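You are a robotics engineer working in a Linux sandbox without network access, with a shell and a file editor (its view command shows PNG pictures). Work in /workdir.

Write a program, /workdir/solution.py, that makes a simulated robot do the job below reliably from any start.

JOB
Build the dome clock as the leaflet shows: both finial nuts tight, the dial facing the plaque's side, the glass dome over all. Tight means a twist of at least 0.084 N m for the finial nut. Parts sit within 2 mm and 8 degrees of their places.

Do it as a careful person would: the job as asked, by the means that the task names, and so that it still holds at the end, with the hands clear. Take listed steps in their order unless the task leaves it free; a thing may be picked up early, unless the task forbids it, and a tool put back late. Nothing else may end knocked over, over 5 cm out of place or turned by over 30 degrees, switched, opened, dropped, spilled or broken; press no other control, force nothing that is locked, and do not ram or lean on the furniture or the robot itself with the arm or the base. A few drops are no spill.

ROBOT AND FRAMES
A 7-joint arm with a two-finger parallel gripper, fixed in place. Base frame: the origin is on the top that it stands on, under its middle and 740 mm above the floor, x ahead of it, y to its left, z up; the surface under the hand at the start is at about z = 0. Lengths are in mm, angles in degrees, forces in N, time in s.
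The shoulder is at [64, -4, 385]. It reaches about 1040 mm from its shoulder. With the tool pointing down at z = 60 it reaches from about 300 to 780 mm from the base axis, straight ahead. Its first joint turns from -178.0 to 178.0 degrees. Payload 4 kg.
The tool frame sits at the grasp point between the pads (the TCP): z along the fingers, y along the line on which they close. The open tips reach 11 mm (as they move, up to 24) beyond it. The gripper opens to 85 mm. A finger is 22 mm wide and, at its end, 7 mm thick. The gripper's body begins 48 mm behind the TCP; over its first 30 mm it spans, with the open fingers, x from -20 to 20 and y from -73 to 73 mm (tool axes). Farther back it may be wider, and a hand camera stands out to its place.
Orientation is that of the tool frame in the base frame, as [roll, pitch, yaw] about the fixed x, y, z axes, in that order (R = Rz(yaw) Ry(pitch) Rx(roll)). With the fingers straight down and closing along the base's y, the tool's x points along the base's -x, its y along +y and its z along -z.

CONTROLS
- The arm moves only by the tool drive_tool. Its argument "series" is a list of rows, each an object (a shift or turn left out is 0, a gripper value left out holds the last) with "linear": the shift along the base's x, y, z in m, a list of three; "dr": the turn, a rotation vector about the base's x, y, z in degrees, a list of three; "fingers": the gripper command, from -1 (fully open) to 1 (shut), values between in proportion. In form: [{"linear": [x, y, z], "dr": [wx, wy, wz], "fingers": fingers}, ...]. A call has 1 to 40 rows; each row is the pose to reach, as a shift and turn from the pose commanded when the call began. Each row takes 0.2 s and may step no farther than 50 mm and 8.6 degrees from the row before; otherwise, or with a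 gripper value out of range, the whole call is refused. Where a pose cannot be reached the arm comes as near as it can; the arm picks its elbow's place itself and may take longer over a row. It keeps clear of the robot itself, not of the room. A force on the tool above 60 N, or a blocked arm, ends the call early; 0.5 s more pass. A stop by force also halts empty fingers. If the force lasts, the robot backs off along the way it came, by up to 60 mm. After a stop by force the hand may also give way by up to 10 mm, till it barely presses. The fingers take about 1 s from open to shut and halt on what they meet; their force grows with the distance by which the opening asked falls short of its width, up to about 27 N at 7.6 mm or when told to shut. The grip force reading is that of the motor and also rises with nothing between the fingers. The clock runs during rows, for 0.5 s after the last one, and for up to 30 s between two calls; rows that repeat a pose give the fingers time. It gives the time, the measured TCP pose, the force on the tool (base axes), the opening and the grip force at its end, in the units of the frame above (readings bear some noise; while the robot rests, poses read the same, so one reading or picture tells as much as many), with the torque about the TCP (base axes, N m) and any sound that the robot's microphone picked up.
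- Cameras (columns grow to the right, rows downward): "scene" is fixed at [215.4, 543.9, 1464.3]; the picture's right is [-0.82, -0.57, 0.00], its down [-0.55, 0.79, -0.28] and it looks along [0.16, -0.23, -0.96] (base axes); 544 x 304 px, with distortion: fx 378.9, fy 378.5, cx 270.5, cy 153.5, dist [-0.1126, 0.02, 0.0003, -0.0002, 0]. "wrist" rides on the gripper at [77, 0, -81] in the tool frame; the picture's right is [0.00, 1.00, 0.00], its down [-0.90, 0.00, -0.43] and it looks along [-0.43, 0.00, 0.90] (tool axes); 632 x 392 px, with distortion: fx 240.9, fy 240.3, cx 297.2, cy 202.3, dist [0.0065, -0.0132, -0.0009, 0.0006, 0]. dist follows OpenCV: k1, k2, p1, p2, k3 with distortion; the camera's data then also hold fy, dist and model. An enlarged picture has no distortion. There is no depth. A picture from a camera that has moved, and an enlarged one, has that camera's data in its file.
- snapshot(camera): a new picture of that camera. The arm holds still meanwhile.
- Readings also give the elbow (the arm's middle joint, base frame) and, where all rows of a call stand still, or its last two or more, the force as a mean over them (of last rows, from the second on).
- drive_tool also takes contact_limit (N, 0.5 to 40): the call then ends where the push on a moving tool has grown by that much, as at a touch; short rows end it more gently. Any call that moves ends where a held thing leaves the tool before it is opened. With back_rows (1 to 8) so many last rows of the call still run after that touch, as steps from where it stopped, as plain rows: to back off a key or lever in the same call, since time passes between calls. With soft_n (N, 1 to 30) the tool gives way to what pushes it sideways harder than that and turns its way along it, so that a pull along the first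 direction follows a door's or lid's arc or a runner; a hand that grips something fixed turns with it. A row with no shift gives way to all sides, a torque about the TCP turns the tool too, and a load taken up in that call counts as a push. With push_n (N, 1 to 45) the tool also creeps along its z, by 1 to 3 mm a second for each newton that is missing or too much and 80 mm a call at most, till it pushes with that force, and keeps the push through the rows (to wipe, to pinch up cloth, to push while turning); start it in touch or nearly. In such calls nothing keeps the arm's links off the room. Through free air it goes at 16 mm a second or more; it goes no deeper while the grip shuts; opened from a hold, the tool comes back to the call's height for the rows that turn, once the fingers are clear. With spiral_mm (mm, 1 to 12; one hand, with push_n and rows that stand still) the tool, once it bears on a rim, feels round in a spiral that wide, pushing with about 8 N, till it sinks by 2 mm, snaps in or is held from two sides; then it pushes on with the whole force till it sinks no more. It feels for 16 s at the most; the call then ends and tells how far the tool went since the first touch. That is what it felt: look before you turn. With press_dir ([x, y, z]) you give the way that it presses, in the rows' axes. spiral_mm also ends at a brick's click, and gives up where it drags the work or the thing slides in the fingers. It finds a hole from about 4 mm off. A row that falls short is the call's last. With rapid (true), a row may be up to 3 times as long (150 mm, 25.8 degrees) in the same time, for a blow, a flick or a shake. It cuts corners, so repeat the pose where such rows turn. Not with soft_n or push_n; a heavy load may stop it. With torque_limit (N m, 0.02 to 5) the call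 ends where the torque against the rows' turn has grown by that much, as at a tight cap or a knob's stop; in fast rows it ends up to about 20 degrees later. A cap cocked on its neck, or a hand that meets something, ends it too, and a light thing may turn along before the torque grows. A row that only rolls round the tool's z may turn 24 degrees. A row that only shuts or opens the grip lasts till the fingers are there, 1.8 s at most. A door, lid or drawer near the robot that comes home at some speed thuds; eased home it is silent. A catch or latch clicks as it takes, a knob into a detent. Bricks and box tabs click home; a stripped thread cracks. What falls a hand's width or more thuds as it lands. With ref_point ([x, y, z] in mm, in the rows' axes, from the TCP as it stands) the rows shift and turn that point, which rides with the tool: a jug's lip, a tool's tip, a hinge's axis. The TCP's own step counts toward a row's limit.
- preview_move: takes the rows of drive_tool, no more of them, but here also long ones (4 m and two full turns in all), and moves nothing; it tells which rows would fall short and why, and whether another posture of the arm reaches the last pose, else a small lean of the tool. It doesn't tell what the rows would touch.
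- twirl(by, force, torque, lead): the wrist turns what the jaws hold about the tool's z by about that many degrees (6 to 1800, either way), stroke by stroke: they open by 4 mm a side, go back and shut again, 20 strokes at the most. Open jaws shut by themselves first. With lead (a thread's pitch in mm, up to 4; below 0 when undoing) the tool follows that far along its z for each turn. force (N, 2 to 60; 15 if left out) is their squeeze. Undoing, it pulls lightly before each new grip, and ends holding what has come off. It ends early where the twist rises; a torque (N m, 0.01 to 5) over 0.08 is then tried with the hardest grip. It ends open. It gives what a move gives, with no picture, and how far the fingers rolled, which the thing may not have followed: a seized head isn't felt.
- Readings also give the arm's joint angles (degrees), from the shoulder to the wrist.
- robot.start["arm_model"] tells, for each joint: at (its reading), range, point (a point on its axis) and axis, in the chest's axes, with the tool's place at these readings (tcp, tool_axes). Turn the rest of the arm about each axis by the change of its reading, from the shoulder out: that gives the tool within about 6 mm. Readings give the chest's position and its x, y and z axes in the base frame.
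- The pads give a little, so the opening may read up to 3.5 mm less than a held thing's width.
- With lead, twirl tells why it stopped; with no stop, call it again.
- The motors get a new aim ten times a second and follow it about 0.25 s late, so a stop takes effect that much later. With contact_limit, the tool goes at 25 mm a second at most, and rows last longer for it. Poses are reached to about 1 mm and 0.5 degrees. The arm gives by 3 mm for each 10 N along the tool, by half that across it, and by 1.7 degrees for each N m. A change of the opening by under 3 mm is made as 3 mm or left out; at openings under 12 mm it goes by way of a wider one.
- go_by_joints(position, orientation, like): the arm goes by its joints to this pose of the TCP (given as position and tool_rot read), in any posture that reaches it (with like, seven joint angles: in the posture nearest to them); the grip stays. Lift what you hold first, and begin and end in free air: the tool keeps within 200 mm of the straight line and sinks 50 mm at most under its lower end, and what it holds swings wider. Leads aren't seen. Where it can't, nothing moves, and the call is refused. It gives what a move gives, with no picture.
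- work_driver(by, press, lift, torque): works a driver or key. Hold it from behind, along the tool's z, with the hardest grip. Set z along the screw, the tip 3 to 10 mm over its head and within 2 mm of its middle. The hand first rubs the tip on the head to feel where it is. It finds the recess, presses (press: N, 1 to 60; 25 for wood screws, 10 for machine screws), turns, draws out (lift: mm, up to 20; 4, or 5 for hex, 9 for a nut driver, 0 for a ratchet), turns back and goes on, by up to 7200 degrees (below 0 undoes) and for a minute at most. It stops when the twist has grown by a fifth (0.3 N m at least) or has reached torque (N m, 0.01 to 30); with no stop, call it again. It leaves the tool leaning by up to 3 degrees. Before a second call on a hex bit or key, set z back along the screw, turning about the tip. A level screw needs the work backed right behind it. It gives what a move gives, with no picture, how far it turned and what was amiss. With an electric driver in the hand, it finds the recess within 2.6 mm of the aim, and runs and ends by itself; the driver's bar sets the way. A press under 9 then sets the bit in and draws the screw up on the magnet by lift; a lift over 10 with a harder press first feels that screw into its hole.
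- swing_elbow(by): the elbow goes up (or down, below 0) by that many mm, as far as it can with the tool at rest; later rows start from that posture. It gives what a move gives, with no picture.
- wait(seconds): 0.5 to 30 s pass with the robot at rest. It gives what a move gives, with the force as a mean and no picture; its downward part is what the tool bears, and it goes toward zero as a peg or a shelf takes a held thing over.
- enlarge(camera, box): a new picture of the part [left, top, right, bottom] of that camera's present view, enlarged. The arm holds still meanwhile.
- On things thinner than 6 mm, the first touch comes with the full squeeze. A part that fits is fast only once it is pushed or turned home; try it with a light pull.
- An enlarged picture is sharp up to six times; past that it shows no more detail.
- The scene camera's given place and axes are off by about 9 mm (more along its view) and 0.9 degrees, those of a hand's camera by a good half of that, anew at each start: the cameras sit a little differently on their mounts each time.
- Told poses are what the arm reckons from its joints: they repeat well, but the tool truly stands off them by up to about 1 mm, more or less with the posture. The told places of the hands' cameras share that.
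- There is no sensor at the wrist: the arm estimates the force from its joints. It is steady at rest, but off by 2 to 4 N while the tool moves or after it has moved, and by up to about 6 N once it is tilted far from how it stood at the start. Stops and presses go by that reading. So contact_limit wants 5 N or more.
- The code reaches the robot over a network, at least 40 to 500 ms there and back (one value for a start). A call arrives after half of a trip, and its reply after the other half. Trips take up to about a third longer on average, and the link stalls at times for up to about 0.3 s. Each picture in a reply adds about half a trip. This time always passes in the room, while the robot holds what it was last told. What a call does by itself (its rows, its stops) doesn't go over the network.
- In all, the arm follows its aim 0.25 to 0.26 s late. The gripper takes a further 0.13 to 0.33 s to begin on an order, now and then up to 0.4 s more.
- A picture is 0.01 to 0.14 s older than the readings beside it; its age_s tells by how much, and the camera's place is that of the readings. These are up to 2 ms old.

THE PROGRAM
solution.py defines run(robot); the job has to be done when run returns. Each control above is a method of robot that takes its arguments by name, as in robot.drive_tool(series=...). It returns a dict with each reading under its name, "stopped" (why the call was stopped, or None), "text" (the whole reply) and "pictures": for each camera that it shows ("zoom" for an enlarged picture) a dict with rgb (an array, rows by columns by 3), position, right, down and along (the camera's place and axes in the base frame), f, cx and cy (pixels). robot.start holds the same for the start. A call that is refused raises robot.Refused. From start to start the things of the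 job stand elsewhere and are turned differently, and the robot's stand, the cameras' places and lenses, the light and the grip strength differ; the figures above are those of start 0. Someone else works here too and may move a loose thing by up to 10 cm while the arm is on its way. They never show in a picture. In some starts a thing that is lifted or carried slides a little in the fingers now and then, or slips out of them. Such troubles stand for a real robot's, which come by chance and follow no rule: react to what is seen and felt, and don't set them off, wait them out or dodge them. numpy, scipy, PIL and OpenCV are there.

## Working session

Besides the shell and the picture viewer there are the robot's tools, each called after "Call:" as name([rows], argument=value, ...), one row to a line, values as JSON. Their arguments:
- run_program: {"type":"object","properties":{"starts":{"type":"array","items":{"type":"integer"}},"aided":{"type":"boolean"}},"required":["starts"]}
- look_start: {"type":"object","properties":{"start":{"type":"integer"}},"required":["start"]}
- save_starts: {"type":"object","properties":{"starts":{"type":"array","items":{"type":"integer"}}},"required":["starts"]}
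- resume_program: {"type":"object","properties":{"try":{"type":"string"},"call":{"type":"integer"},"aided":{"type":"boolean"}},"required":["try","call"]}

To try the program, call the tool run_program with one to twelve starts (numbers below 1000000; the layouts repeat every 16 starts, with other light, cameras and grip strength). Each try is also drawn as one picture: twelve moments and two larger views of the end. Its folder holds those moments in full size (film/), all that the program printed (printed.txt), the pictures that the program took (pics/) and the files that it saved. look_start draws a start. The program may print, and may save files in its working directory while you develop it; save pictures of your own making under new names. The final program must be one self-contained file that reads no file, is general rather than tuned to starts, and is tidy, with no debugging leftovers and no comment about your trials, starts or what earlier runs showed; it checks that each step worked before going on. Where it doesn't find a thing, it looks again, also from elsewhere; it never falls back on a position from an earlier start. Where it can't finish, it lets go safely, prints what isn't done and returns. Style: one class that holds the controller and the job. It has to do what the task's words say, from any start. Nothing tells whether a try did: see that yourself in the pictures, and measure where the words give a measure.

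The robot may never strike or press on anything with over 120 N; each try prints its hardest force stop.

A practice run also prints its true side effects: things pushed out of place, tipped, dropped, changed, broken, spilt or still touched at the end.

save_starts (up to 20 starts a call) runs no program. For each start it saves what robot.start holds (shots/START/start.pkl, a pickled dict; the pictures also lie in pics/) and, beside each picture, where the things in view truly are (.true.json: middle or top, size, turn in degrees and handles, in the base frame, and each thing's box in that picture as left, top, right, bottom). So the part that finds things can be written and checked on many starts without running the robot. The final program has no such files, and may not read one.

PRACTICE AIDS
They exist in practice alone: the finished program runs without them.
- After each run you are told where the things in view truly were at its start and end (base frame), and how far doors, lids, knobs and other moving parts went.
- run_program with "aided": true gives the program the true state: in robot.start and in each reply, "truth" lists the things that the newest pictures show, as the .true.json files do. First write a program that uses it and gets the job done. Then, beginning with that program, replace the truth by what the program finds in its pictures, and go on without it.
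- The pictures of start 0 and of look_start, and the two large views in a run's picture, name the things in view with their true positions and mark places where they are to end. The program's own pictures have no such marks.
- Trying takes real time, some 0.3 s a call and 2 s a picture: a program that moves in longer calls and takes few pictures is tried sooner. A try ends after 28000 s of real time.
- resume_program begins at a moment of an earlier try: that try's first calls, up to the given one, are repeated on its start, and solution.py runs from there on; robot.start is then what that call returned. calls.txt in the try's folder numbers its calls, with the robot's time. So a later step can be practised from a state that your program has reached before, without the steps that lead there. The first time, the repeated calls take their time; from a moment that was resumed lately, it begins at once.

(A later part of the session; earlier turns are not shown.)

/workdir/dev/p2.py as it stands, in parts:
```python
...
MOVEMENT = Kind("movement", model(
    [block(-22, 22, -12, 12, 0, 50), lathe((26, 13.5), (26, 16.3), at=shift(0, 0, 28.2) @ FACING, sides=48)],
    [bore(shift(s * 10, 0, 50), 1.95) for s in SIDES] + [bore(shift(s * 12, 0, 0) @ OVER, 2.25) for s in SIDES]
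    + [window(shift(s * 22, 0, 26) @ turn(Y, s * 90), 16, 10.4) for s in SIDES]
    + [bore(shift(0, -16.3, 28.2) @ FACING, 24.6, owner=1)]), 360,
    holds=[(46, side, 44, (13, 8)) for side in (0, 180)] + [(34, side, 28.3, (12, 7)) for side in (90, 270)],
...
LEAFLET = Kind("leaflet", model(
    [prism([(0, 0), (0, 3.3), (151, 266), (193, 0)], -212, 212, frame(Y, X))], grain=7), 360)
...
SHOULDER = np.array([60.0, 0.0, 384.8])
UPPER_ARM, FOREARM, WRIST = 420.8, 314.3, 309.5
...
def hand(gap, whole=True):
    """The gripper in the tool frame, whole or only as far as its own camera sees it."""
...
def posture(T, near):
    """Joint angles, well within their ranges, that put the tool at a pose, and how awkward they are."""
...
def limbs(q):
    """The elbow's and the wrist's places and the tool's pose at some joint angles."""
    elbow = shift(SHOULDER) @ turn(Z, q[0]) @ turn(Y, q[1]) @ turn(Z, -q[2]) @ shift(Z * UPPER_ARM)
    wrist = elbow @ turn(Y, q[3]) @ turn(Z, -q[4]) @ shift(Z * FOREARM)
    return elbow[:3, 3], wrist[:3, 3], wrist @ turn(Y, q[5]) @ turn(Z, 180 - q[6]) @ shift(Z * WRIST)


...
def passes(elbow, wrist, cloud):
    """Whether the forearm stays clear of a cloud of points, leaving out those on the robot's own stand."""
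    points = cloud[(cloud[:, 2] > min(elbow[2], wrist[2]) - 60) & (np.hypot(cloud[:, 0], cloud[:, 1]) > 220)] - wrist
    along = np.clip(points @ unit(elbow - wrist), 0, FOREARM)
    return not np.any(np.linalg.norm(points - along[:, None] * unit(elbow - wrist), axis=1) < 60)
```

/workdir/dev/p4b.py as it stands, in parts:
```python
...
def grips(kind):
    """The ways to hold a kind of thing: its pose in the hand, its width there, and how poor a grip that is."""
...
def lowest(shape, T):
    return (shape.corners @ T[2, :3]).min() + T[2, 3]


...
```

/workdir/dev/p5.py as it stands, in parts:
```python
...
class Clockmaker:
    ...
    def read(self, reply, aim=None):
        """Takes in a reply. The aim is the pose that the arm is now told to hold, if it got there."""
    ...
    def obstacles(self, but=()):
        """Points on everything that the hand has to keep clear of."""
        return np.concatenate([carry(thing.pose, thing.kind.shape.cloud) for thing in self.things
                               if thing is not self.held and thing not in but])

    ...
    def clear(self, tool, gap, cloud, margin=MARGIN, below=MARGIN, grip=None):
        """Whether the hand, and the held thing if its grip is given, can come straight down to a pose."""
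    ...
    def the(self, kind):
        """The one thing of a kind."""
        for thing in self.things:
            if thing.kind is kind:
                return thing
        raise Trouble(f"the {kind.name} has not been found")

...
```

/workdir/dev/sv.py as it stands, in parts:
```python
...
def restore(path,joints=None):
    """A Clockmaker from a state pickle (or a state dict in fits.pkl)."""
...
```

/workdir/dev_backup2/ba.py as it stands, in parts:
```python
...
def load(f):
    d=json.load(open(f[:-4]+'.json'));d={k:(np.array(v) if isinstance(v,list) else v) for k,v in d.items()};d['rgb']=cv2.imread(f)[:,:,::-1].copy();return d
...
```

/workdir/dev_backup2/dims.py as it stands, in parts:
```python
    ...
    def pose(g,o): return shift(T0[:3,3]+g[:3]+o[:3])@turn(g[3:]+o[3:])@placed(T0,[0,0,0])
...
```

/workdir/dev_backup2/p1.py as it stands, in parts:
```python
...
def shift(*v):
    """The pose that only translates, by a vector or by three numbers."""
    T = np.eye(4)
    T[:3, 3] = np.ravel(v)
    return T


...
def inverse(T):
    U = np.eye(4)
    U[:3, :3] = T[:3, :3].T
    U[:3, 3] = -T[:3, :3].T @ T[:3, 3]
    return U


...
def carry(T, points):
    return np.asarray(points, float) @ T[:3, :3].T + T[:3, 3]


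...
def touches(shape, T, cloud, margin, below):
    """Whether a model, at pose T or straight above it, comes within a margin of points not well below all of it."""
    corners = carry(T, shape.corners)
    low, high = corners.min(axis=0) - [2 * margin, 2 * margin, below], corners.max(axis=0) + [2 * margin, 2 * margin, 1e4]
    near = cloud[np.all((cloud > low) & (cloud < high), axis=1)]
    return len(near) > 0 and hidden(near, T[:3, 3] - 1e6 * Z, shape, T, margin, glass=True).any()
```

```bash
cd /workdir && sed -n 228,245p runs/024_start73/log.txt | cut -c1-220; echo ...; sed -n 320,336p runs/024_start73/log.txt | cut -c1-220; echo ...; sed -n 396,416p runs/024_start73/log.txt | cut -c1-220; echo ...; sed -n 852,886p runs/024_start73/log.txt | cut -c1-220
```

```text
[261]  . drive 5  [482.3, 294.9, 52.7] [179.9, -0.1, -15.0] F [-0.7, -0.7, -1.8] g 25.5
[262]  . drive 3  [482.9, 294.8, 68.0] [179.9, -0.1, -15.0] F [0.1, -1.8, -1.3] g 25.5
[263]  . drive 4  [470.6, 251.6, 68.6] [179.9, -0.1, -15.0] F [0.4, -1.1, 0.0] g 25.5
[265]  . drive 4  [482.2, 295.5, 67.4] [179.9, -0.1, -15.0] F [0.5, -0.7, -0.8] g 25.5
[266]  . drive 3  [483.2, 295.1, 52.7] [179.9, -0.1, -15.0] F [0.5, -0.8, -0.2] g 25.5
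[267]   fit refit pendulum ball [264, 267] d [-0.85 -0.01 -0.25] w [ 0. -0. -0.] share 0.72 len 39
[268]  . drive 5 {'contact_limit': 7} [482.2, 295.2, 42.7] [179.9, -0.1, -15.0] F [0.0, -1.1, 0.4] g 25.5
[269]  . drive 8 {'contact_limit': 7} [482.1, 295.0, 27.8] [179.9, -0.1, -15.0] F [1.1, -0.8, -1.1] g 25.5
[270]  . drive 1  [482.1, 295.1, 27.9] [179.9, -0.1, -15.0] F [1.2, -0.7, -0.8] g 16.3
[271]  . drive 8  [482.2, 294.8, 49.4] [179.9, -0.1, -15.0] F [-0.1, -0.9, -2.1] g 16.3
[272]   off aim [-0.32 -0.47 -0.19] [-0.11 -0.03  0.  ]
[272]   fit settle pendulum ball [272] d [-0.54  0.75 -0.64] w [-0.  0. -0.] share 0.87 len 31
[272] == set_down  cpu 62
[273]  . go_by 0  [339.3, 381.6, 43.1] [179.8, -0.3, 0.2] F [0.0, -0.7, -2.5] g 0.0 STOP the held thing left the tool; the commanded pose is now the measured one
[273]    TEXT clock: 488.0 | position: [339.3, 381.6, 43.1] | tool_rot: [179.8, -0.3, 0.2] | contact_force: [0.0, -0.7, -2.5] | wrist_torque: [-0.03, -0.14, 0.04] | finger_gap: 0.0 | gripper_force: 32.6 | joint angles: [
[273] !! TROUBLE in set_down the pendulum ball slipped out of the fingers
[273] !! TROUBLE in fetch the pendulum ball slipped out of the fingers
[273] == recover  cpu 63
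...
[350]  . drive 3  [307.1, 384.8, 52.4] [180.0, -4.7, -150.1] F [-0.5, -1.1, -0.9] g 25.2
[351]  . drive 3  [306.9, 384.9, 67.1] [180.0, -4.7, -150.1] F [1.0, -1.6, -1.0] g 25.2
[352]  . drive 4  [284.2, 424.0, 66.9] [-179.9, -4.7, -150.1] F [0.5, -2.2, -1.3] g 25.2
[354]  . drive 4  [307.1, 384.9, 67.7] [-179.9, -4.7, -150.1] F [1.1, -1.3, -1.2] g 25.2
[355]  . drive 3  [307.0, 384.8, 52.3] [180.0, -4.7, -150.1] F [1.2, -0.7, -1.2] g 25.2
[356]   fit refit pendulum ball [353, 356] d [ 0.25  0.65 -0.76] w [-0.  0. -0.] share 0.66 len 35
[357]  . drive 5 {'contact_limit': 7} [307.0, 385.4, 42.0] [180.0, -4.7, -150.1] F [-0.4, -0.4, -1.3] g 25.2
[358]  . drive 7 {'contact_limit': 7} [307.1, 385.6, 26.8] [180.0, -4.7, -150.1] F [0.3, 0.3, -0.4] g 25.2
[359]  . drive 1  [307.2, 385.7, 26.9] [180.0, -4.7, -150.1] F [0.5, 0.2, -0.1] g 16.7
[360]  . drive 8  [307.0, 385.4, 48.5] [180.0, -4.7, -150.1] F [-0.6, -0.3, -2.8] g 16.7
[361]   off aim [-0.7  -0.24 -0.16] [ 0.07 -0.24 -0.08]
[361]   fit settle pendulum ball [361] d [-0.35  0.71 -0.14] w [-0.  0.  0.] share 0.69 len 27
[361] == insert pendulum ball cpu 105
[362]  . drive 7  [307.4, 384.9, 150.9] [180.0, -4.7, -150.1] F [0.7, -1.1, -1.3] g 0.0 STOP stopped in row 6: the held thing left the tool; the commanded pose is now the measured one
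[362]    TEXT clock: 687.6 | position: [307.4, 384.9, 150.9] | tool_rot: [180.0, -4.7, -150.1] | contact_force: [0.7, -1.1, -1.3] | wrist_torque: [0.06, -0.03, -0.04] | finger_gap: 0.0 | gripper_force: 27.5 | joint angle
[362] !! TROUBLE in insert the pendulum ball slipped out of the fingers
[362] == recover  cpu 106
...
[427]  . drive 3  [309.3, 362.7, 30.5] [179.9, 40.0, -120.2] F [-2.5, -0.3, 0.4] g 85.3
[428]   fit refit pendulum ball [397, 401, 406, 410, 415, 419, 425, 428] d [0.04 0.02 0.1 ] w [-0. -0. -0.] share 0.63 len 35
[428]   hole tilt 174 az -160 score 1.8 truth [0]
[428] == pick pendulum ball [319.18 379.3    0.32] tilt 0 c41 pitch5 hold[-6.35  0.   27.43] gap25.0 lean-5/0 cpu 137
[429]  . drive 4  [309.4, 362.5, 60.2] [179.9, 40.0, -120.2] F [-0.7, 1.0, -0.9] g 85.3
[430]  . drive 1  [309.3, 362.4, 60.0] [179.9, 40.0, -120.2] F [-0.6, 0.9, -1.0] g 24.8
[431]  . drive 4  [309.5, 362.5, 101.0] [179.9, 40.0, -120.2] F [-0.8, 0.9, 0.0] g 24.8
[432]  . go_by 0  [305.6, 377.7, 60.7] [-179.9, 23.3, -111.2] F [-2.2, -0.6, -1.4] g 24.8
[433]  . go_by 0  [317.3, 370.5, 100.2] [180.0, 5.0, -105.1] F [0.6, -0.4, -2.5] g 24.8
[434]  . drive 4  [317.2, 371.1, 51.8] [180.0, 5.0, -105.1] F [0.6, -1.5, 0.3] g 24.8
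[435]  . drive 3  [317.1, 370.7, 67.0] [180.0, 5.0, -105.1] F [0.8, -0.5, 0.5] g 24.8
[436]  . drive 4  [273.5, 382.3, 66.9] [180.0, 5.0, -105.1] F [0.4, 0.1, -2.2] g 24.8
[438]  . drive 4  [316.9, 370.8, 66.6] [180.0, 5.0, -105.1] F [0.4, -2.1, -2.5] g 24.8
[439]  . drive 3  [316.9, 370.4, 52.2] [180.0, 5.0, -105.1] F [0.1, -1.3, -1.4] g 24.8
[440]   fit refit pendulum ball [437, 440] d [-0.22  0.7  -0.47] w [-0. -0. -0.] share 0.68 len 36
[441]  . drive 5 {'contact_limit': 7} [316.7, 371.7, 41.4] [180.0, 5.0, -105.1] F [0.3, -0.7, -1.6] g 24.8
[442]  . drive 8 {'contact_limit': 7} [317.4, 372.0, 39.2] [180.0, 5.0, -105.1] F [0.5, -1.7, -0.5] g 24.8 STOP stopped in row 4: the force on the tool changed by as much as was asked; the commanded pose now lies on the 
[442]    TEXT clock: 849.5 | position: [317.4, 372.0, 39.2] | tool_rot: [180.0, 5.0, -105.1] | contact_force: [0.5, -1.7, -0.5] | wrist_torque: [0.24, 0.07, 0.06] | finger_gap: 24.8 | gripper_force: 0.1 | joint angles: [
[442] !! TROUBLE in pick a move was stopped: stopped in row 4: the force on the tool changed by as much as was asked; the commanded pose now lies on the row's line, as far along as the tool got
[442] !! TROUBLE in fetch a move was stopped: stopped in row 4: the force on the tool changed by as much as was asked; the commanded pose now lies on the row's line, as far along as the tool got
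[442] == recover  cpu 137
...
[881]  . drive 3  [310.3, 374.2, 67.5] [179.8, 20.7, -148.2] F [-0.4, 0.1, -2.7] g 25.2
[882]  . drive 4  [286.6, 412.6, 67.7] [179.7, 20.7, -148.2] F [-2.3, 0.0, -2.7] g 25.2
[884]  . drive 4  [310.6, 373.6, 67.7] [179.9, 20.7, -148.2] F [-2.3, 0.1, -3.3] g 25.2
[885]  . drive 3  [310.4, 373.7, 52.8] [179.9, 20.7, -148.2] F [-0.5, 0.7, -2.3] g 25.2
[886]   fit refit pendulum ball [883, 886] d [ 0.45  0.66 -0.42] w [ 0. -0. -0.] share 0.62 len 34
[887]  . drive 5 {'contact_limit': 7} [310.9, 374.6, 42.4] [179.9, 20.7, -148.2] F [0.2, -0.3, -2.3] g 25.2
[888]  . drive 7 {'contact_limit': 7} [310.7, 374.8, 27.1] [179.9, 20.7, -148.2] F [-0.4, -0.5, -2.1] g 25.2
[889]  . drive 1  [310.7, 374.9, 27.2] [179.9, 20.7, -148.2] F [-0.6, -0.3, -2.1] g 15.6
[890]  . drive 8  [310.6, 375.3, 49.3] [179.9, 20.7, -148.2] F [-1.2, -0.3, -2.1] g 15.6
[891]   off aim [-0.52  0.04 -0.14] [ 0.   -0.04 -0.03]
[891]   fit settle pendulum ball [891] d [-0.13  0.29  0.11] w [ 0. -0. -0.] share 0.64 len 22
[891] == set_down  cpu 251
[892]   NEWPOS pendulum ball [319. 380. 432.] tilt 97 nearest old 377 tool [310. 375.  49.]
[892]  . drive 19  [310.3, 374.7, 451.2] [179.9, 20.7, -148.2] F [-2.3, -0.9, -2.9] g 15.6
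[893]   NEWPOS pendulum ball [598. 223. 307.] tilt 68 nearest old 294 tool [310. 375. 451.]
[893]  . go_by 0  [580.7, 225.9, 319.8] [-124.4, -14.9, -99.9] F [-2.4, -1.2, -2.5] g 15.6
[894]  . go_by 0  [584.7, 330.9, 184.4] [-135.4, -70.4, -28.0] F [-2.4, 0.4, -2.3] g 15.6
[895]   NEWPOS pendulum ball [259. 400.  25.] tilt 10 nearest old 17 tool [585. 331. 184.]
[895]  . go_by 0  [256.1, 381.0, 36.6] [-179.6, -66.2, 79.5] F [-2.4, 0.7, -1.2] g 15.6
[896]  . drive 3  [256.2, 381.5, 36.5] [-179.5, -66.2, 79.4] F [-2.5, 1.0, -1.3] g 15.6
[897]  . drive 10 {'contact_limit': 6} [256.0, 381.4, 21.1] [-179.5, -66.2, 79.4] F [-4.6, 1.5, -0.7] g 15.6
[898]  . drive 1  [256.0, 381.4, 21.1] [-179.5, -66.2, 79.4] F [-4.9, 1.4, -0.5] g 29.2
[899]  . drive 8  [256.4, 381.1, 46.2] [-179.5, -66.2, 79.4] F [-4.0, 0.9, -2.3] g 29.2
[900]  . drive 3  [256.0, 381.2, 61.9] [-179.5, -66.1, 79.4] F [-2.5, -0.2, -1.1] g 29.2
[901]  . drive 1  [255.9, 381.1, 61.6] [-179.5, -66.1, 79.4] F [-2.4, -0.3, -1.1] g 84.7
[902]  . drive 8  [256.2, 381.3, 100.1] [179.9, -66.1, 80.1] F [-3.4, 0.4, 0.1] g 84.7
[902] !! TROUBLE in set_down a move was stopped: it fell short
[902] !! TROUBLE in fetch a move was stopped: it fell short
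[902] == recover  cpu 252
[902] == fetch pendulum ball cpu 252
[902] == search pendulum ball [259.69 400.04   8.63] cpu 252
[903]  . drive 9  [256.4, 381.9, 102.0] [-179.9, -66.1, 79.9] F [-3.7, 1.3, -1.0] g 84.7
[903] !! TROUBLE in search a move was stopped: it fell short
[903] !! TROUBLE in fetch a move was stopped: it fell short
[903] == recover  cpu 253
```

```bash
cd /workdir && cat dev/sv.py | head -60
```

```text
exec(open('/workdir/dev/dv.py').read())
for f in ('p4','p4b'): exec(open(f'/workdir/dev/{f}.py').read())
exec(open('/workdir/dev/p5.py').read()+open('/workdir/dev/p6.py').read())
import pickle,time
def unpk(v,E=np.eye(4),name=''):
    return Record(rgb=cv2.imdecode(v['png'],1),told=v['told'],pose=v['told']@E if v['tool'] is not None else v['told'],f=v['f'],centre=v['centre'],cache={},weight=1.,name=name,
      blockers=[(hand(85,False),v['tool'],.8)] if v['tool'] is not None else [])
def SV(s,cal=True):
    f=sorted(glob.glob(f'/workdir/runs/01[234]_start{s}/survey.pkl'))[-1]
    d=pickle.load(open(f,'rb'));E=np.eye(4);d=Record(**d)
    if cal: E,d.table=pickle.load(open(f'/workdir/dev/cal{s}.pkl','rb'))
    d.E=E;d.wide=[unpk(v,E,f'w{i}') for i,v in enumerate(d.wide)];d.views=[unpk(v,E,f'{s}:{i}') for i,v in enumerate(d.views)]
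    return d
DEBUG=0
NAMES={'base':'dome clock base','platform':'clock platform','movement':'dome clock movement','crest':'dial crest'}
def offline(s):
    class R: pass
    r=R();r.start=pickle.load(open(f'/workdir/shots/{s%16}/start.pkl','rb'))
    c=Clockmaker(r);d=SV(s);c.mat,c.wood=find_mat(d.wide);c.correction=d.E;c.table=d.table
    return c,d
def compare(c,truth,quiet=True):
    out=[]
    for t in c.things:
        tr=[x for x in truth if x['name']==NAMES.get(t.kind.name,t.kind.name)]
        if not tr: continue
        w=carry(t.pose,t.kind.shape.corners);m=carry(t.pose,t.kind.shape.middle)
        x=min(tr,key=lambda x:np.linalg.norm(m-x['centre']));e=m-x['centre'];tilt=angle(t.pose[:3,2],Z)
        dy=wrap(bearing(t.pose[:3,0])-x['yaw'],t.kind.period) if t.kind.period and tilt<40 else 0
        bad=np.linalg.norm(e)>2.6 or (t.kind is not BALL and abs(tilt-x['tilt'])>6) or abs(dy)>4
        if bad or not quiet: out.append(f"{t.kind.name} {m[:2].round()} e{e.round(1)} tilt {tilt:.0f}/{x['tilt']} dy {dy:.0f}")
    return out
ALL=[BASE,CUP,CARRIER,BALL,PLINTH,COLUMN,PLATFORM,NUT,MOVEMENT,CREST,DOME,LEFT_BOARD,RIGHT_BOARD,LEAFLET,STAND];KN={k.name:k for k in ALL}
def stock(s):
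    f=sorted(glob.glob(f'/workdir/runs/*_start{s}/stock.pkl'))[-1];d=Record(**pickle.load(open(f,'rb')))
    for e in d.log+getattr(d,'balls',[]): e['views']=[unpk(v,d.E) for v in e['views']]
    return d
exec(open('/workdir/dev/p5.py').read()+open('/workdir/dev/p6.py').read()+open('/workdir/dev/p7.py').read())
def restore(path,joints=None):
    """A Clockmaker from a state pickle (or a state dict in fits.pkl)."""
    s=pickle.load(open(path,'rb')) if isinstance(path,str) else path
    c=Clockmaker(Record(start=pickle.load(open('/workdir/shots/0/start.pkl','rb'))))
    for a in('correction','mat','wood','table','mount','wall','aim','tool','gap'): setattr(c,a,s[a])
    c.things=[]
    for n,T,seat,st in s['things']: t=Thing(KN[n],T);t.seat=seat;t.staged=st;c.things.append(t)
    if s['held'] is not None: c.held=c.things[s['held']];c.grip=Record(**s['grip'])
    q=posture(c.aim,c.joints)[0]
    if q is not None: c.joints=q
    return c
def fits(run):
    L=pickle.load(open(glob.glob(f'/workdir/runs/{run}*/fits.pkl')[0],'rb'))
    return L
def mkviews(e):
    return [Record(rgb=cv2.imdecode(v['png'],1),told=v['told'],pose=v['pose'],f=v['f'],centre=v['centre'],cache={},name=str(v['name']),blockers=[(hand(round(v['gap']),False),v['tool'],.8)]) for v in e['views']]
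```

```bash
cd /workdir && cat > /tmp/a.py <<'E'
exec(open('dev/sv.py').read())
def P(p,r):
    T=shift(p);T[:3,:3]=Rotation.from_euler('xyz',r,degrees=True).as_matrix();return T
near=np.array([46,30,-7,80,4,70,126.])
for p,r in [([293.9,336,z],[-179.7,40,-104.6]) for z in (275,200,178,100,50)]+[([256,381,z],[180,-66.1,80]) for z in (21,60,100,150)]:
    T=P(p,r);q,c=posture(T,near);w=T[:3,3]-WRIST*T[:3,2]
    print(p,q,round(c),'wrist',w,'span',np.linalg.norm(w-SHOULDER).round())
import pickle,glob
s=pickle.load(open('shots/16/start.pkl','rb')) if glob.glob('shots/16') else None
for j in s['arm_model']['joints'] if 'joints' in s['arm_model'] else s['arm_model']: print(j)
for f in sorted(glob.glob('shots/*/start.pkl')):
    s=pickle.load(open(f,'rb'));print(f,s['position'],s['joint angles'])
E
OMP_NUM_THREADS=1 python3 /tmp/a.py
```

```text
[293.9, 336, 275] [ 38.3   13.02   0.   141.07  71.38 -23.87 140.24] 35 wrist [242.19 143.89 512.09] span 265.0Traceback (most recent call last):
  File "/tmp/a.py", line 7, in <module>
    print(p,q,round(c),'wrist',w,'span',np.linalg.norm(w-SHOULDER).round())
              ~~~~~^^^
OverflowError: cannot convert float infinity to integer
```

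```bash
cd /workdir && sed -i 's/round(c),/np.round(c),/' /tmp/a.py && OMP_NUM_THREADS=1 python3 /tmp/a.py
```

```text
[293.9, 336, 275] [ 38.3   13.02   0.   141.07  71.38 -23.87 140.24] 35.0 wrist [242.19 143.89 512.09] span 265.0
[293.9, 336, 200] None inf wrist [242.19 143.89 437.09] span 238.0
[293.9, 336, 178] None inf wrist [242.19 143.89 415.09] span 234.0
[293.9, 336, 100] None inf wrist [242.19 143.89 337.09] span 237.0
[293.9, 336, 50] None inf wrist [242.19 143.89 287.09] span 252.0
[256, 381, 21] [  34.87   94.88    0.    134.98   41.77 -103.41   33.85] 35.0 wrist [206.86 102.34 146.39] span 298.0
[256, 381, 60] [  34.87   89.81    0.    140.48   41.84 -103.73   34.14] 35.0 wrist [206.86 102.34 185.39] span 268.0
[256, 381, 100] None inf wrist [206.86 102.34 225.39] span 240.0
[256, 381, 150] None inf wrist [206.86 102.34 275.39] span 210.0Traceback (most recent call last):
  File "/tmp/a.py", line 10, in <module>
    for j in s['arm_model']['joints'] if 'joints' in s['arm_model'] else s['arm_model']: print(j)
                                                     ~^^^^^^^^^^^^^
TypeError: 'NoneType' object is not subscriptable
```

```bash
cd /workdir && grep -h 'TEXT' runs/024_start73/log.txt | grep -v twirl | cut -c1-520; grep -h 'TEXT' runs/024_start65/log.txt | grep -v 'rolled' | cut -c1-520; ls shots | tr '\n' ' '; python3 - <<'E'
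import pickle,glob
for f in sorted(glob.glob('shots/*/start.pkl'),key=lambda f:int(f.split('/')[1])):
    s=pickle.load(open(f,'rb'));print(f.split('/')[1],s['position'],s['joint angles'])
print(s['arm_model'])
E
```

```text
[273]    TEXT clock: 488.0 | position: [339.3, 381.6, 43.1] | tool_rot: [179.8, -0.3, 0.2] | contact_force: [0.0, -0.7, -2.5] | wrist_torque: [-0.03, -0.14, 0.04] | finger_gap: 0.0 | gripper_force: 32.6 | joint angles: [54.0, 53.3, 0.3, 101.2, 0.3, 25.5, -53.9] | elbow: [263.0, 269.9, 636.0] | chest position: [-0.1, -0.0, 384.8] | chest axes: [[1.0, 0.0, 0.0], [0.0, 1.0, 0.0], [0.0, 0.0, 1.0]] | stopped: the held thing left the tool; the commanded pose is now the measured one
[362]    TEXT clock: 687.6 | position: [307.4, 384.9, 150.9] | tool_rot: [180.0, -4.7, -150.1] | contact_force: [0.7, -1.1, -1.3] | wrist_torque: [0.06, -0.03, -0.04] | finger_gap: 0.0 | gripper_force: 27.5 | joint angles: [53.6, 41.6, -3.4, 98.5, 0.3, 44.2, 153.5] | elbow: [230.0, 221.1, 700.0] | joints allow a turn about the tool's z of: [360.0, -70.0] | chest position: [-0.1, -0.0, 384.8] | chest axes: [[1.0, 0.0, 0.0], [0.0, 1.0, 0.0], [0.0, 0.0, 1.0]] | stopped in row 6: the held thing left the tool; the comma
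[442]    TEXT clock: 849.5 | position: [317.4, 372.0, 39.2] | tool_rot: [180.0, 5.0, -105.1] | contact_force: [0.5, -1.7, -0.5] | wrist_torque: [0.24, 0.07, 0.06] | finger_gap: 24.8 | gripper_force: 0.1 | joint angles: [54.7, 51.5, 1.1, 110.5, -11.6, 13.6, -147.9] | elbow: [255.1, 266.0, 646.0] | joints allow a turn about the tool's z of: [80.0, -360.0] | chest position: [-0.1, -0.0, 384.8] | chest axes: [[1.0, 0.0, 0.0], [0.0, 1.0, 0.0], [0.0, 0.0, 1.0]] | stopped in row 4: the force on the tool changed by as much
[491]    TEXT clock: 944.1 | position: [317.3, 371.6, 38.9] | tool_rot: [179.9, 5.0, -104.8] | contact_force: [0.0, 0.0, 0.2] | wrist_torque: [-0.1, -0.04, 0.05] | finger_gap: 24.8 | gripper_force: 0.0 | joint angles: [54.4, 51.5, 0.9, 110.5, -11.0, 13.6, -148.1] | elbow: [256.1, 265.0, 645.9] | joints allow a turn about the tool's z of: [80.0, -360.0] | chest position: [-0.1, -0.0, 384.8] | chest axes: [[1.0, 0.0, 0.0], [0.0, 1.0, 0.0], [0.0, 0.0, 1.0]] | stopped in row 4: the force on the tool changed by as much 
[789]    TEXT clock: 1545.8 | position: [260.6, 380.1, 32.2] | tool_rot: [179.9, -67.6, 179.9] | contact_force: [-1.6, -1.0, -0.2] | wrist_torque: [0.01, -0.17, 0.06] | finger_gap: 15.6 | gripper_force: 39.3 | joint angles: [36.4, 88.6, -3.4, 52.8, -32.3, 98.0, 155.6] | elbow: [401.8, 245.0, 395.0] | joints allow a turn about the tool's z of: [340.0, -60.0] | chest position: [-0.1, -0.0, 384.8] | chest axes: [[1.0, 0.0, 0.0], [0.0, 1.0, 0.0], [0.0, 0.0, 1.0]] | stopped in row 5: the force on the tool changed by as 
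[1078]    TEXT clock: 2196.4 | position: [363.6, -139.2, 41.0] | tool_rot: [-180.0, 0.0, 135.1] | contact_force: [0.7, -1.0, -0.2] | wrist_torque: [0.07, 0.13, -0.26] | finger_gap: 22.8 | gripper_force: 0.1 | joint angles: [-25.5, 48.4, -0.9, 128.1, 10.7, 3.5, 149.3] | elbow: [341.0, -139.9, 663.8] | joints allow a turn about the tool's z of: [360.0, -90.0] | chest position: [-0.1, 0.2, 384.9] | chest axes: [[1.0, 0.0, 0.0], [0.0, 1.0, 0.0], [0.0, 0.0, 1.0]] | stopped in row 3: the force on the tool changed by as m
0 1 10 11 12 13 14 15 2 3 4 5 6 7 8 9 0 [378.1, 390.8, 330.2] [46.0, 30.2, -7.5, 80.6, 4.0, 69.5, 126.0]
1 [543.1, 24.1, 327.1] [-28.7, 38.4, -55.5, 84.1, 32.2, 74.4, 150.3]
2 [107.9, 413.5, 328.3] [77.9, 19.3, -7.1, 98.2, 2.6, 62.6, 94.0]
3 [285.4, 361.7, 381.4] [54.8, 17.7, -4.2, 90.0, 1.3, 72.3, 120.8]
4 [388.6, 373.8, 279.5] [43.2, 32.4, -8.4, 86.9, 5.2, 61.0, 127.1]
5 [471.5, -270.0, 333.6] [-19.9, 28.8, 21.7, 83.5, -11.1, 69.9, -137.2]
6 [486.4, 15.5, 369.0] [-43.2, 44.6, -86.2, 90.1, 44.5, 87.2, 135.8]
7 [537.3, 138.7, 296.5] [-9.5, 38.1, -44.0, 84.5, 27.5, 68.4, 141.4]
8 [506.0, 283.5, 304.5] [24.7, 35.2, -13.2, 77.5, 8.2, 68.2, 141.4]
9 [540.8, 55.9, 364.6] [-23.9, 35.5, -54.0, 79.5, 28.6, 79.2, 149.8]
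10 [186.5, 405.7, 371.5] [69.5, 17.9, -4.1, 91.5, 1.3, 70.6, 106.2]
11 [522.3, -150.8, 365.8] [11.1, 30.9, 48.7, 81.6, -23.3, 77.9, -141.5]
12 [-42.8, 418.0, 297.4] [92.9, 23.8, -15.1, 98.6, 7.1, 58.5, 69.6]
13 [220.9, 403.1, 355.6] [63.7, 19.9, -6.1, 91.7, 2.3, 68.4, 109.7]
14 [447.8, 307.8, 318.6] [29.0, 30.4, -15.0, 83.5, 8.2, 67.2, 135.0]
15 [538.8, 74.7, 297.7] [-23.3, 41.3, -56.8, 86.8, 35.7, 71.4, 141.5]
{'at': [-23.27, 41.33, -56.76, 86.8, 35.68, 71.36, 141.51], 'range': [[-175.0, 175.0], [-126.0, 126.0], [-175.0, 175.0], [2.0, 145.0], [-175.0, 175.0], [-117.0, 117.0], [-175.0, 175.0]], 'point': [[60.0, 0.0, -128.3], [57.9, -4.9, 0.0], [183.0, -65.7, 158.0], [308.3, -115.8, 319.5], [460.5, 12.0, 256.4], [539.0, 74.7, 222.6], [538.9, 74.8, 55.1]], 'axis': [[0.0, 0.0, 1.0], [0.395, 0.9187, 0.0], [-0.6067, 0.2609, -0.7509], [-0.3604, 0.7517, 0.5524], [-0.7413, -0.5902, 0.3196], [-0.623, 0.7822, -0.0004], [-0.0003, 0.0003, 1.0]], 'slides': [False, False, False, False, False, False, False], 'tcp': [539.0, 74.7, -86.9], 'tool_axes': [[-1.0, -0.0009, -0.0003], [-0.0009, 1.0, -0.0003], [0.0003, -0.0003, -1.0]]}
```

```bash
cd /workdir && grep -n '==\|recog\|!!' runs/024_start65/log.txt | cut -c1-200 | sed -n '1,22p;88,140p'
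```

```text
1:[0] == take_stock  cpu 1
11:[14] == survey  cpu 1
39:[76]   recognise [67, 71, 76] movement [429.3   52.49  30.28] tilt 68 share 0.57
53:[91]   recognise [81, 87, 91] None
62:[102]   recognise [94, 98, 102] guard cup [468.15 553.64   6.41] tilt 0 share 0.70
70:[112]   recognise [106, 109, 112] finial nut [148.19 -26.87   6.82] tilt 89 share 0.52
83:[127]   recognise [117, 121, 127] column plinth [512.91 200.29   4.99] tilt 0 share 0.69
92:[138]   recognise [130, 134, 138] column plinth [459.72 289.56   5.09] tilt 0 share 0.69
101:[149]   recognise [141, 145, 149] finial nut [442.25 166.21   6.73] tilt 90 share 0.62
110:[160]   recognise [152, 156, 160] pendulum ball [621.   322.95  16.85] tilt 0 share 0.70
122:[174]   recognise [164, 170, 174] pendulum ball [742.19 409.16   8.07] tilt 0 share 0.71
133:[187]   recognise [177, 181, 187] pendulum ball [489.25 156.08   7.97] tilt 0 share 0.74
142:[198]   recognise [190, 194, 198] pendulum ball [550.58 238.6    7.83] tilt 0 share 0.73
143:[198] == survey  cpu 37
177:[266]   recognise [256, 262, 266] pendulum carrier [751.59 499.15  27.3 ] tilt 24 share 0.62
178:[266] == fetch guard cup cpu 40
179:[266] == pick guard cup [468.15 553.64   0.01] tilt 0 c7 pitch0 hold[-0.    0.   27.98] gap32.5 lean-0/-0 cpu 41
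195:[281] == insert guard cup cpu 41
217:[294] == fetch pendulum carrier cpu 43
218:[294] == pick pendulum carrier [753.43 487.73   0.71] tilt 24 c55 pitch-60 hold[-38.54   0.    39.75] gap21.0 lean37/6 cpu 45
237:[312] == insert pendulum carrier cpu 46
263:[327] == fetch pendulum ball cpu 48
1180:[1117] == pick glass dome [460.02 199.77   0.38] tilt 0 c53 pitch0 hold[ -0.     0.   186.78] gap30.5 lean0/0 cpu 242
1197:[1133] == set_down  cpu 242
1206:[1140] == pick glass dome [459.4  180.37   0.5 ] tilt 0 c52 pitch0 hold[ -0.     0.   186.78] gap30.5 lean-0/0 cpu 254
1221:[1154] == set_down  cpu 255
1229:[1161] == pick glass dome [459.26 180.37   0.52] tilt 0 c52 pitch0 hold[ -0.     0.   186.78] gap30.5 lean-0/0 cpu 266
1244:[1175] == set_down  cpu 266
1253:[1182] !! TROUBLE in fetch the hand cannot get at the movement
1254:[1182] == recover  cpu 267
1255:[1182] == fetch movement cpu 267
1256:[1182] !! TROUBLE in fetch the hand cannot get at the movement
1257:[1182] == recover  cpu 267
1258:[1182] == fetch movement cpu 267
1259:[1182] !! TROUBLE in fetch the hand cannot get at the movement
1260:[1182] == recover  cpu 267
1261:[1182] == fetch movement cpu 267
1262:[1182] !! TROUBLE in fetch the hand cannot get at the movement
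1263:[1182] == recover  cpu 267
1264:[1182] == fetch movement cpu 267
1265:[1182] !! TROUBLE in fetch the hand cannot get at the movement
1266:[1182] == recover  cpu 267
1267:[1182] == fetch movement cpu 267
1268:[1182] !! TROUBLE in fetch the hand cannot get at the movement
1269:[1182] == recover  cpu 267
```

```bash
cd /workdir && ls runs/024_start73/pics | wc -l; ls runs/024_start73/pics | grep '^\(43[0-9]\|44[0-5]\)'; cat dev/tile.py | head -20; grep -n 'hole\|== pick\|== set_down\|recog\|== insert\|!!' runs/024_start73/log.txt | sed -n '22,90p' | cut -c1-170
```

```text
438
432_zoom.json
432_zoom.png
437_zoom.json
437_zoom.png
441_zoom.json
441_zoom.png
444_zoom.json
444_zoom.png
import sys,cv2,numpy as np,os
out=sys.argv[1];n=int(sys.argv[2]);sc=float(sys.argv[3]);fs=sys.argv[4:]
ims=[]
for f in fs:
    im=cv2.imread(f);im=cv2.resize(im,(int(632*sc),int(390*sc)),interpolation=cv2.INTER_AREA)
    if os.environ.get('FLIP'): im=im[::-1,::-1].copy()
    g=float(os.environ.get('G',1))
    if g!=1: im=(255*(im/255.)**(1/g)).astype(np.uint8)
    cv2.putText(im,os.path.basename(f)[:-4],(4,14),0,.5,(255,255,0),1);ims.append(im)
while len(ims)%n: ims.append(ims[0]*0)
cv2.imwrite(out,np.vstack([np.hstack(ims[i:i+n]) for i in range(0,len(ims),n)]))
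283:[308]   recognise [298, 302, 308] pendulum ball [299.94 380.31   8.27] tilt 0 share 0.71
314:[345]   hole tilt 31 az 112 score 2.6 truth [0]
315:[345] == pick pendulum ball [299.77 380.57   0.4 ] tilt 0 c40 pitch-5 hold[ 6.35  0.   27.43] gap25.0 lean5/0 cpu 105
332:[361] == insert pendulum ball cpu 105
335:[362] !! TROUBLE in insert the pendulum ball slipped out of the fingers
338:[362] == pick pendulum ball [524.02 483.7    0.21] tilt 0 c53 pitch0 hold[-0.    0.   27.45] gap25.0 lean-0/0 cpu 122
353:[376] == set_down  cpu 122
370:[394]   recognise [386, 390, 394] pendulum ball [319.14 379.28   8.21] tilt 0 share 0.67
398:[428]   hole tilt 174 az -160 score 1.8 truth [0]
399:[428] == pick pendulum ball [319.18 379.3    0.32] tilt 0 c41 pitch5 hold[-6.35  0.   27.43] gap25.0 lean-5/0 cpu 137
414:[442] !! TROUBLE in pick a move was stopped: stopped in row 4: the force on the tool changed by as much as was asked; the commanded pose now lies on the row's line, a
415:[442] !! TROUBLE in fetch a move was stopped: stopped in row 4: the force on the tool changed by as much as was asked; the commanded pose now lies on the row's line, 
446:[477]   hole tilt 30 az 87 score 1.3 truth [0]
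447:[477] == pick pendulum ball [319.07 379.42   0.33] tilt 0 c42 pitch5 hold[-6.35  0.   27.43] gap25.0 lean-5/0 cpu 151
462:[491] !! TROUBLE in pick a move was stopped: stopped in row 4: the force on the tool changed by as much as was asked; the commanded pose now lies on the row's line, a
463:[491] !! TROUBLE in fetch a move was stopped: stopped in row 4: the force on the tool changed by as much as was asked; the commanded pose now lies on the row's line, 
497:[529]   hole tilt 31 az -5 score 10.8 truth [0]
498:[529] == pick pendulum ball [319.12 379.31   0.34] tilt 0 c39 pitch5 hold[-6.35  0.   27.43] gap25.0 lean-5/0 cpu 166
515:[545] == insert pendulum ball cpu 166
539:[559] == pick pendulum ball [604.48 103.35   0.39] tilt 0 c53 pitch0 hold[-0.    0.   27.45] gap25.0 lean-0/0 cpu 180
554:[573] == set_down  cpu 180
574:[593]   recognise [583, 587, 593] pendulum ball [319.52 380.67   7.72] tilt 158 share 0.43
604:[629]   hole tilt 26 az 25 score 1.2 truth [0]
605:[629] == pick pendulum ball [319.72 380.77   0.35] tilt 0 c34 pitch5 hold[-6.35  0.   27.43] gap25.0 lean-5/0 cpu 202
623:[646] == insert pendulum ball cpu 202
668:[687]   recognise [677, 681, 687] pendulum ball [359.93 394.37   8.09] tilt 180 share 0.41
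677:[698]   recognise [690, 694, 698] pendulum ball [286.9  381.17   8.24] tilt 0 share 0.69
678:[698] == pick pendulum ball [286.9  381.17   0.25] tilt 0 c52 pitch0 hold[-0.    0.   27.45] gap25.0 lean-0/0 cpu 223
693:[712] == set_down  cpu 223
709:[729]   recognise [721, 725, 729] pendulum ball [259.1  399.56   8.29] tilt 0 share 0.70
737:[763]   hole tilt 96 az 44 score 106.7 truth [97]
738:[763] == pick pendulum ball [264.54 404.89   8.88] tilt 96 c124 pitch-75 hold[-10.74   0.    24.4 ] gap25.0 lean-21/0 cpu 229
757:[781] == set_down  cpu 230
781:[805]   recognise [797, 801, 805] None
782:[805] == pick pendulum ball [359.93 394.37   0.1 ] tilt 0 c52 pitch0 hold[-0.    0.   27.45] gap25.0 lean0/-0 cpu 244
797:[819] == set_down  cpu 245
814:[838]   recognise [828, 832, 838] pendulum ball [319.99 380.03   8.39] tilt 0 share 0.69
844:[874]   hole tilt 96 az 32 score 69.6 truth [97]
845:[874] == pick pendulum ball [326.33 384.05   8.79] tilt 96 c123 pitch-75 hold[-10.74   0.    24.4 ] gap25.0 lean-21/0 cpu 250
863:[891] == set_down  cpu 251
878:[902] !! TROUBLE in set_down a move was stopped: it fell short
879:[902] !! TROUBLE in fetch a move was stopped: it fell short
884:[903] !! TROUBLE in search a move was stopped: it fell short
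885:[903] !! TROUBLE in fetch a move was stopped: it fell short
890:[904] !! TROUBLE in search a move was stopped: it fell short
891:[904] !! TROUBLE in fetch a move was stopped: it fell short
896:[905] !! TROUBLE in search a move was stopped: it fell short
897:[905] !! TROUBLE in fetch a move was stopped: it fell short
902:[906] !! TROUBLE in search a move was stopped: it fell short
903:[906] !! TROUBLE in fetch a move was stopped: it fell short
908:[907] !! TROUBLE in search a move was stopped: it fell short
909:[907] !! TROUBLE in fetch a move was stopped: it fell short
```

```bash
cd /workdir && ls runs/024_start65/*.pkl | tr '\n' ' '; grep -n '== \|recog' runs/024_start65/log.txt | awk -F'[][]' '$2>950 && $2<1120' | cut -c1-170; cat dev/dv.py | tail -30
```

```text
runs/024_start65/fits.pkl runs/024_start65/state_1005.pkl runs/024_start65/state_1038.pkl runs/024_start65/state_1079.pkl runs/024_start65/state_1093.pkl runs/024_start65/state_1104.pkl runs/024_start65/state_1117.pkl runs/024_start65/state_1133.pkl runs/024_start65/state_1154.pkl runs/024_start65/state_1175.pkl runs/024_start65/state_1182.pkl runs/024_start65/state_266.pkl runs/024_start65/state_281.pkl runs/024_start65/state_294.pkl runs/024_start65/state_312.pkl runs/024_start65/state_327.pkl runs/024_start65/state_344.pkl runs/024_start65/state_414.pkl runs/024_start65/state_429.pkl runs/024_start65/state_444.pkl runs/024_start65/state_515.pkl runs/024_start65/state_528.pkl runs/024_start65/state_542.pkl runs/024_start65/state_612.pkl runs/024_start65/state_625.pkl runs/024_start65/state_641.pkl runs/024_start65/state_714.pkl runs/024_start65/state_739.pkl runs/024_start65/state_753.pkl runs/024_start65/state_767.pkl runs/024_start65/state_781.pkl runs/024_start65/state_795.pkl runs/024_start65/state_810.pkl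 runs/024_start65/state_824.pkl runs/024_start65/state_838.pkl runs/024_start65/state_861.pkl runs/024_start65/state_876.pkl runs/024_start65/state_890.pkl runs/024_start65/state_905.pkl runs/024_start65/state_943.pkl runs/024_start65/state_953.pkl runs/024_start65/state_966.pkl runs/024_start65/state_983.pkl 981:[953] == tighten  cpu 205
1001:[966] == fetch finial nut cpu 206
1002:[966] == pick glass dome [240.86 -59.94  -0.02] tilt 0 c57 pitch10 hold[ 29.43   0.   184.2 ] gap30.5 lean-10/0 cpu 211
1020:[983] == set_down  cpu 212
1031:[991] == pick crest [279.51  73.    20.07] tilt 0 c58 pitch20 hold[ 3.76  0.   29.72] gap13.0 lean-20/0 cpu 215
1046:[1005] == set_down  cpu 216
1066:[1026]   recognise [1018, 1022, 1026] crest [ 352.52 -154.01   11.79] tilt 180 share 0.14
1067:[1026] == pick finial nut [139.56 -36.12   6.67] tilt 89 c188 pitch30 hold[-4.38 -1.7  27.52] gap25.56 lean59/0 cpu 220
1081:[1038] == set_down  cpu 221
1105:[1064]   recognise [1052, 1059, 1064] finial nut [ 361.68 -139.2    12.63] tilt 0 share 0.66
1106:[1064] == pick finial nut [ 361.68 -139.2    -0.02] tilt 0 c12 pitch0 hold[-0.    0.   26.19] gap22.5 lean0/-0 cpu 226
1124:[1078] == recover  cpu 226
1126:[1079] == fetch finial nut cpu 226
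1127:[1079] == pick finial nut [ 362.03 -139.14   -0.2 ] tilt 0 c9 pitch0 hold[-0.    0.   26.19] gap22.5 lean-0/-0 cpu 227
1142:[1093] == insert finial nut cpu 227
1160:[1104] == tighten  cpu 229
1179:[1117] == fetch movement cpu 230
1180:[1117] == pick glass dome [460.02 199.77   0.38] tilt 0 c53 pitch0 hold[ -0.     0.   186.78] gap30.5 lean0/0 cpu 242
def ba(files,verbose=False):
    V=[load(f) for f in files];sift=cv2.SIFT_create(1200,contrastThreshold=0.01,enable_precise_upscale=True);K=[]
    for v in V:
        k,d=sift.detectAndCompute(cv2.cvtColor(v.rgb,cv2.COLOR_RGB2GRAY),None);K.append((np.array([p.pt for p in k]),d))
    M=[]
    def setp(x):
        for i,v in enumerate(V):
            v.pose=v.told@E6(x)
            if len(x)>6: e=x[6+6*i:12+6*i];v.pose=shift(e[:3])@placed(turn(e[3:])@v.pose,v.pose[:3,3])
    def epi(i,j,a,b):
        ra,rb=rays(V[i],a),rays(V[j],b);t=V[j].pose[:3,3]-V[i].pose[:3,3]
        n=np.cross(t,ra);n/=np.linalg.norm(n,axis=1,keepdims=True);return np.sum(n*rb,1)/np.linalg.norm(rb,axis=1)*V[j].f
    def gnd(i,a,z=0):
        r=rays(V[i],a);o=V[i].pose[:3,3];return o+r*((z-o[2])/r[:,2:])
    for i in range(len(V)):
        for j in range(i):
            m=cv2.BFMatcher().knnMatch(K[i][1],K[j][1],k=2);m=[a for a,b in m if a.distance<.75*b.distance]
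            if len(m)<12: continue
            a=K[i][0][[q.queryIdx for q in m]];b=K[j][0][[q.trainIdx for q in m]]
            ok=np.linalg.norm(gnd(i,a)-gnd(j,b),axis=1)<30
            if ok.sum()<12: continue
            H,inl=cv2.findHomography(a[ok],b[ok],cv2.RANSAC,.7);inl=inl.ravel()>0
            if inl.sum()>=12: M.append((i,j,a[ok][inl][:60],b[ok][inl][:60]))
    def res(x):
        setp(x);r=[(project(V[j],gnd(i,a))[0]-b).ravel()/.4 for i,j,a,b in M]
        return np.concatenate(r+[(x[6:].reshape(-1,6)/[.2,.2,.2,.03,.03,.03]).ravel()*3])
    r=least_squares(res,np.zeros(6),loss='cauchy',f_scale=3);x1=r.x
    r=least_squares(res,np.r_[r.x,np.zeros(6*len(V))],loss='cauchy',f_scale=2,max_nfev=15)
    if verbose: print(len(M),x1,'\n',r.x[:6],np.median(abs(r.fun))*.4);print(r.x[6:].reshape(-1,6).std(0))
    return r.x[:6]
```

View /workdir/runs/024_start65/film.png

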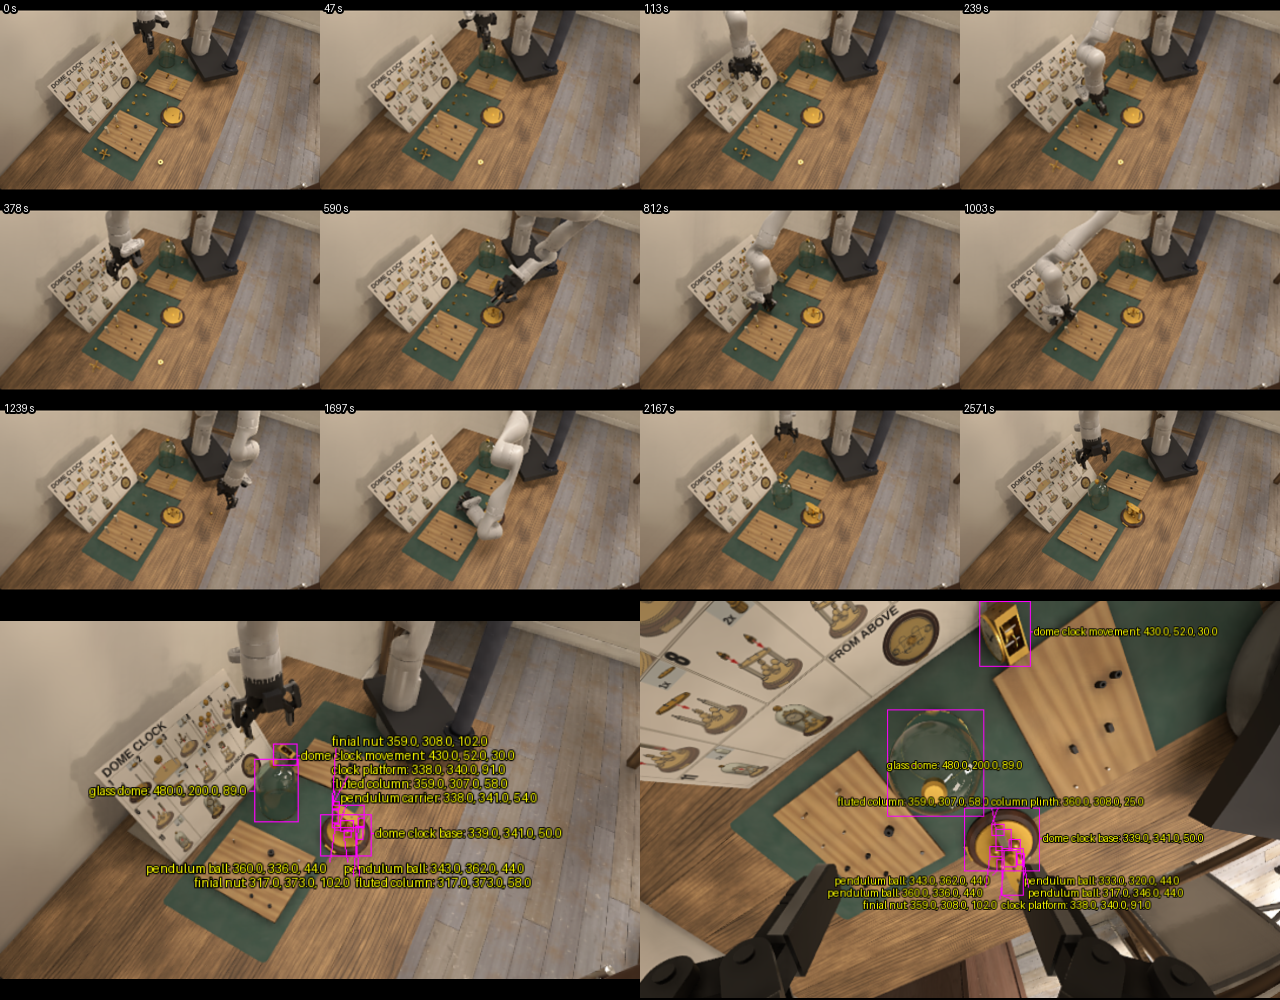

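```bash
cd /workdir && cat > /tmp/b.py <<'E'
exec(open('dev/sv.py').read())
c=restore('runs/024_start65/state_1182.pkl')
m=c.the(MOVEMENT);print(m.pose.round(2));L=c.the(LEAFLET);print('in leaflet frame',carry(inverse(L.pose),carry(m.pose,MOVEMENT.shape.middle)),(inverse(L.pose)@m.pose).round(2))
from collections import Counter
cloud=c.obstacles(but=[m]);why=Counter()
for g in grips(MOVEMENT):
    tool=m.pose@inverse(g.hold)
    if tool[2,2]>-0.3: continue
    if lowest(hand(round(g.width)),tool)<1: why[g.width,'floor']+=1;continue
    if posture(tool,c.joints)[0] is None: why[g.width,'posture']+=1;continue
    gap=g.width+6
    hit=[t.kind.name for t in c.things if t is not m and not c.clear(tool,gap,carry(t.pose,t.kind.shape.cloud),1,1)]
    own=touches(hand(round(gap)),tool,carry(m.pose,MOVEMENT.shape.cloud),1,1)
    why[g.width,tuple(hit[:3]),bool(own)]+=1
    if not hit: print(g.width,g.pitch,'own',own,'lean',np.degrees(np.arcsin(tool[2,:2])).round(),passes(*limbs(posture(tool,c.joints)[0])[:2],cloud))
for k,v in why.items(): print(k,v)
E
OMP_NUM_THREADS=1 python3 /tmp/b.py | awk '!s[$0]++' | tail -50; ls runs/024_start65/pics | sed -n '95,112p' | tr '\n' ' '
```

```text
[[ -0.26  -0.72   0.64 410.35]
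 [  0.26  -0.69  -0.67  69.25]
 [  0.93  -0.     0.37  20.27]
 [  0.     0.     0.     1.  ]]
in leaflet frame [225.59 -21.86  30.28] [[  0.02   1.    -0.04 228.76]
 [ -0.37   0.04   0.93 -46.96]
(44.0, 'floor') 188
1014_zoom.json 1014_zoom.png 1015_zoom.json 1015_zoom.png 1020_zoom.json 1020_zoom.png 1023_zoom.json 1023_zoom.png 1027_zoom.json 1027_zoom.png 1030_zoom.json 1030_zoom.png 1032_zoom.json 1032_zoom.png 1041_zoom.json 1041_zoom.png 1044_zoom.json 1044_zoom.png 
```

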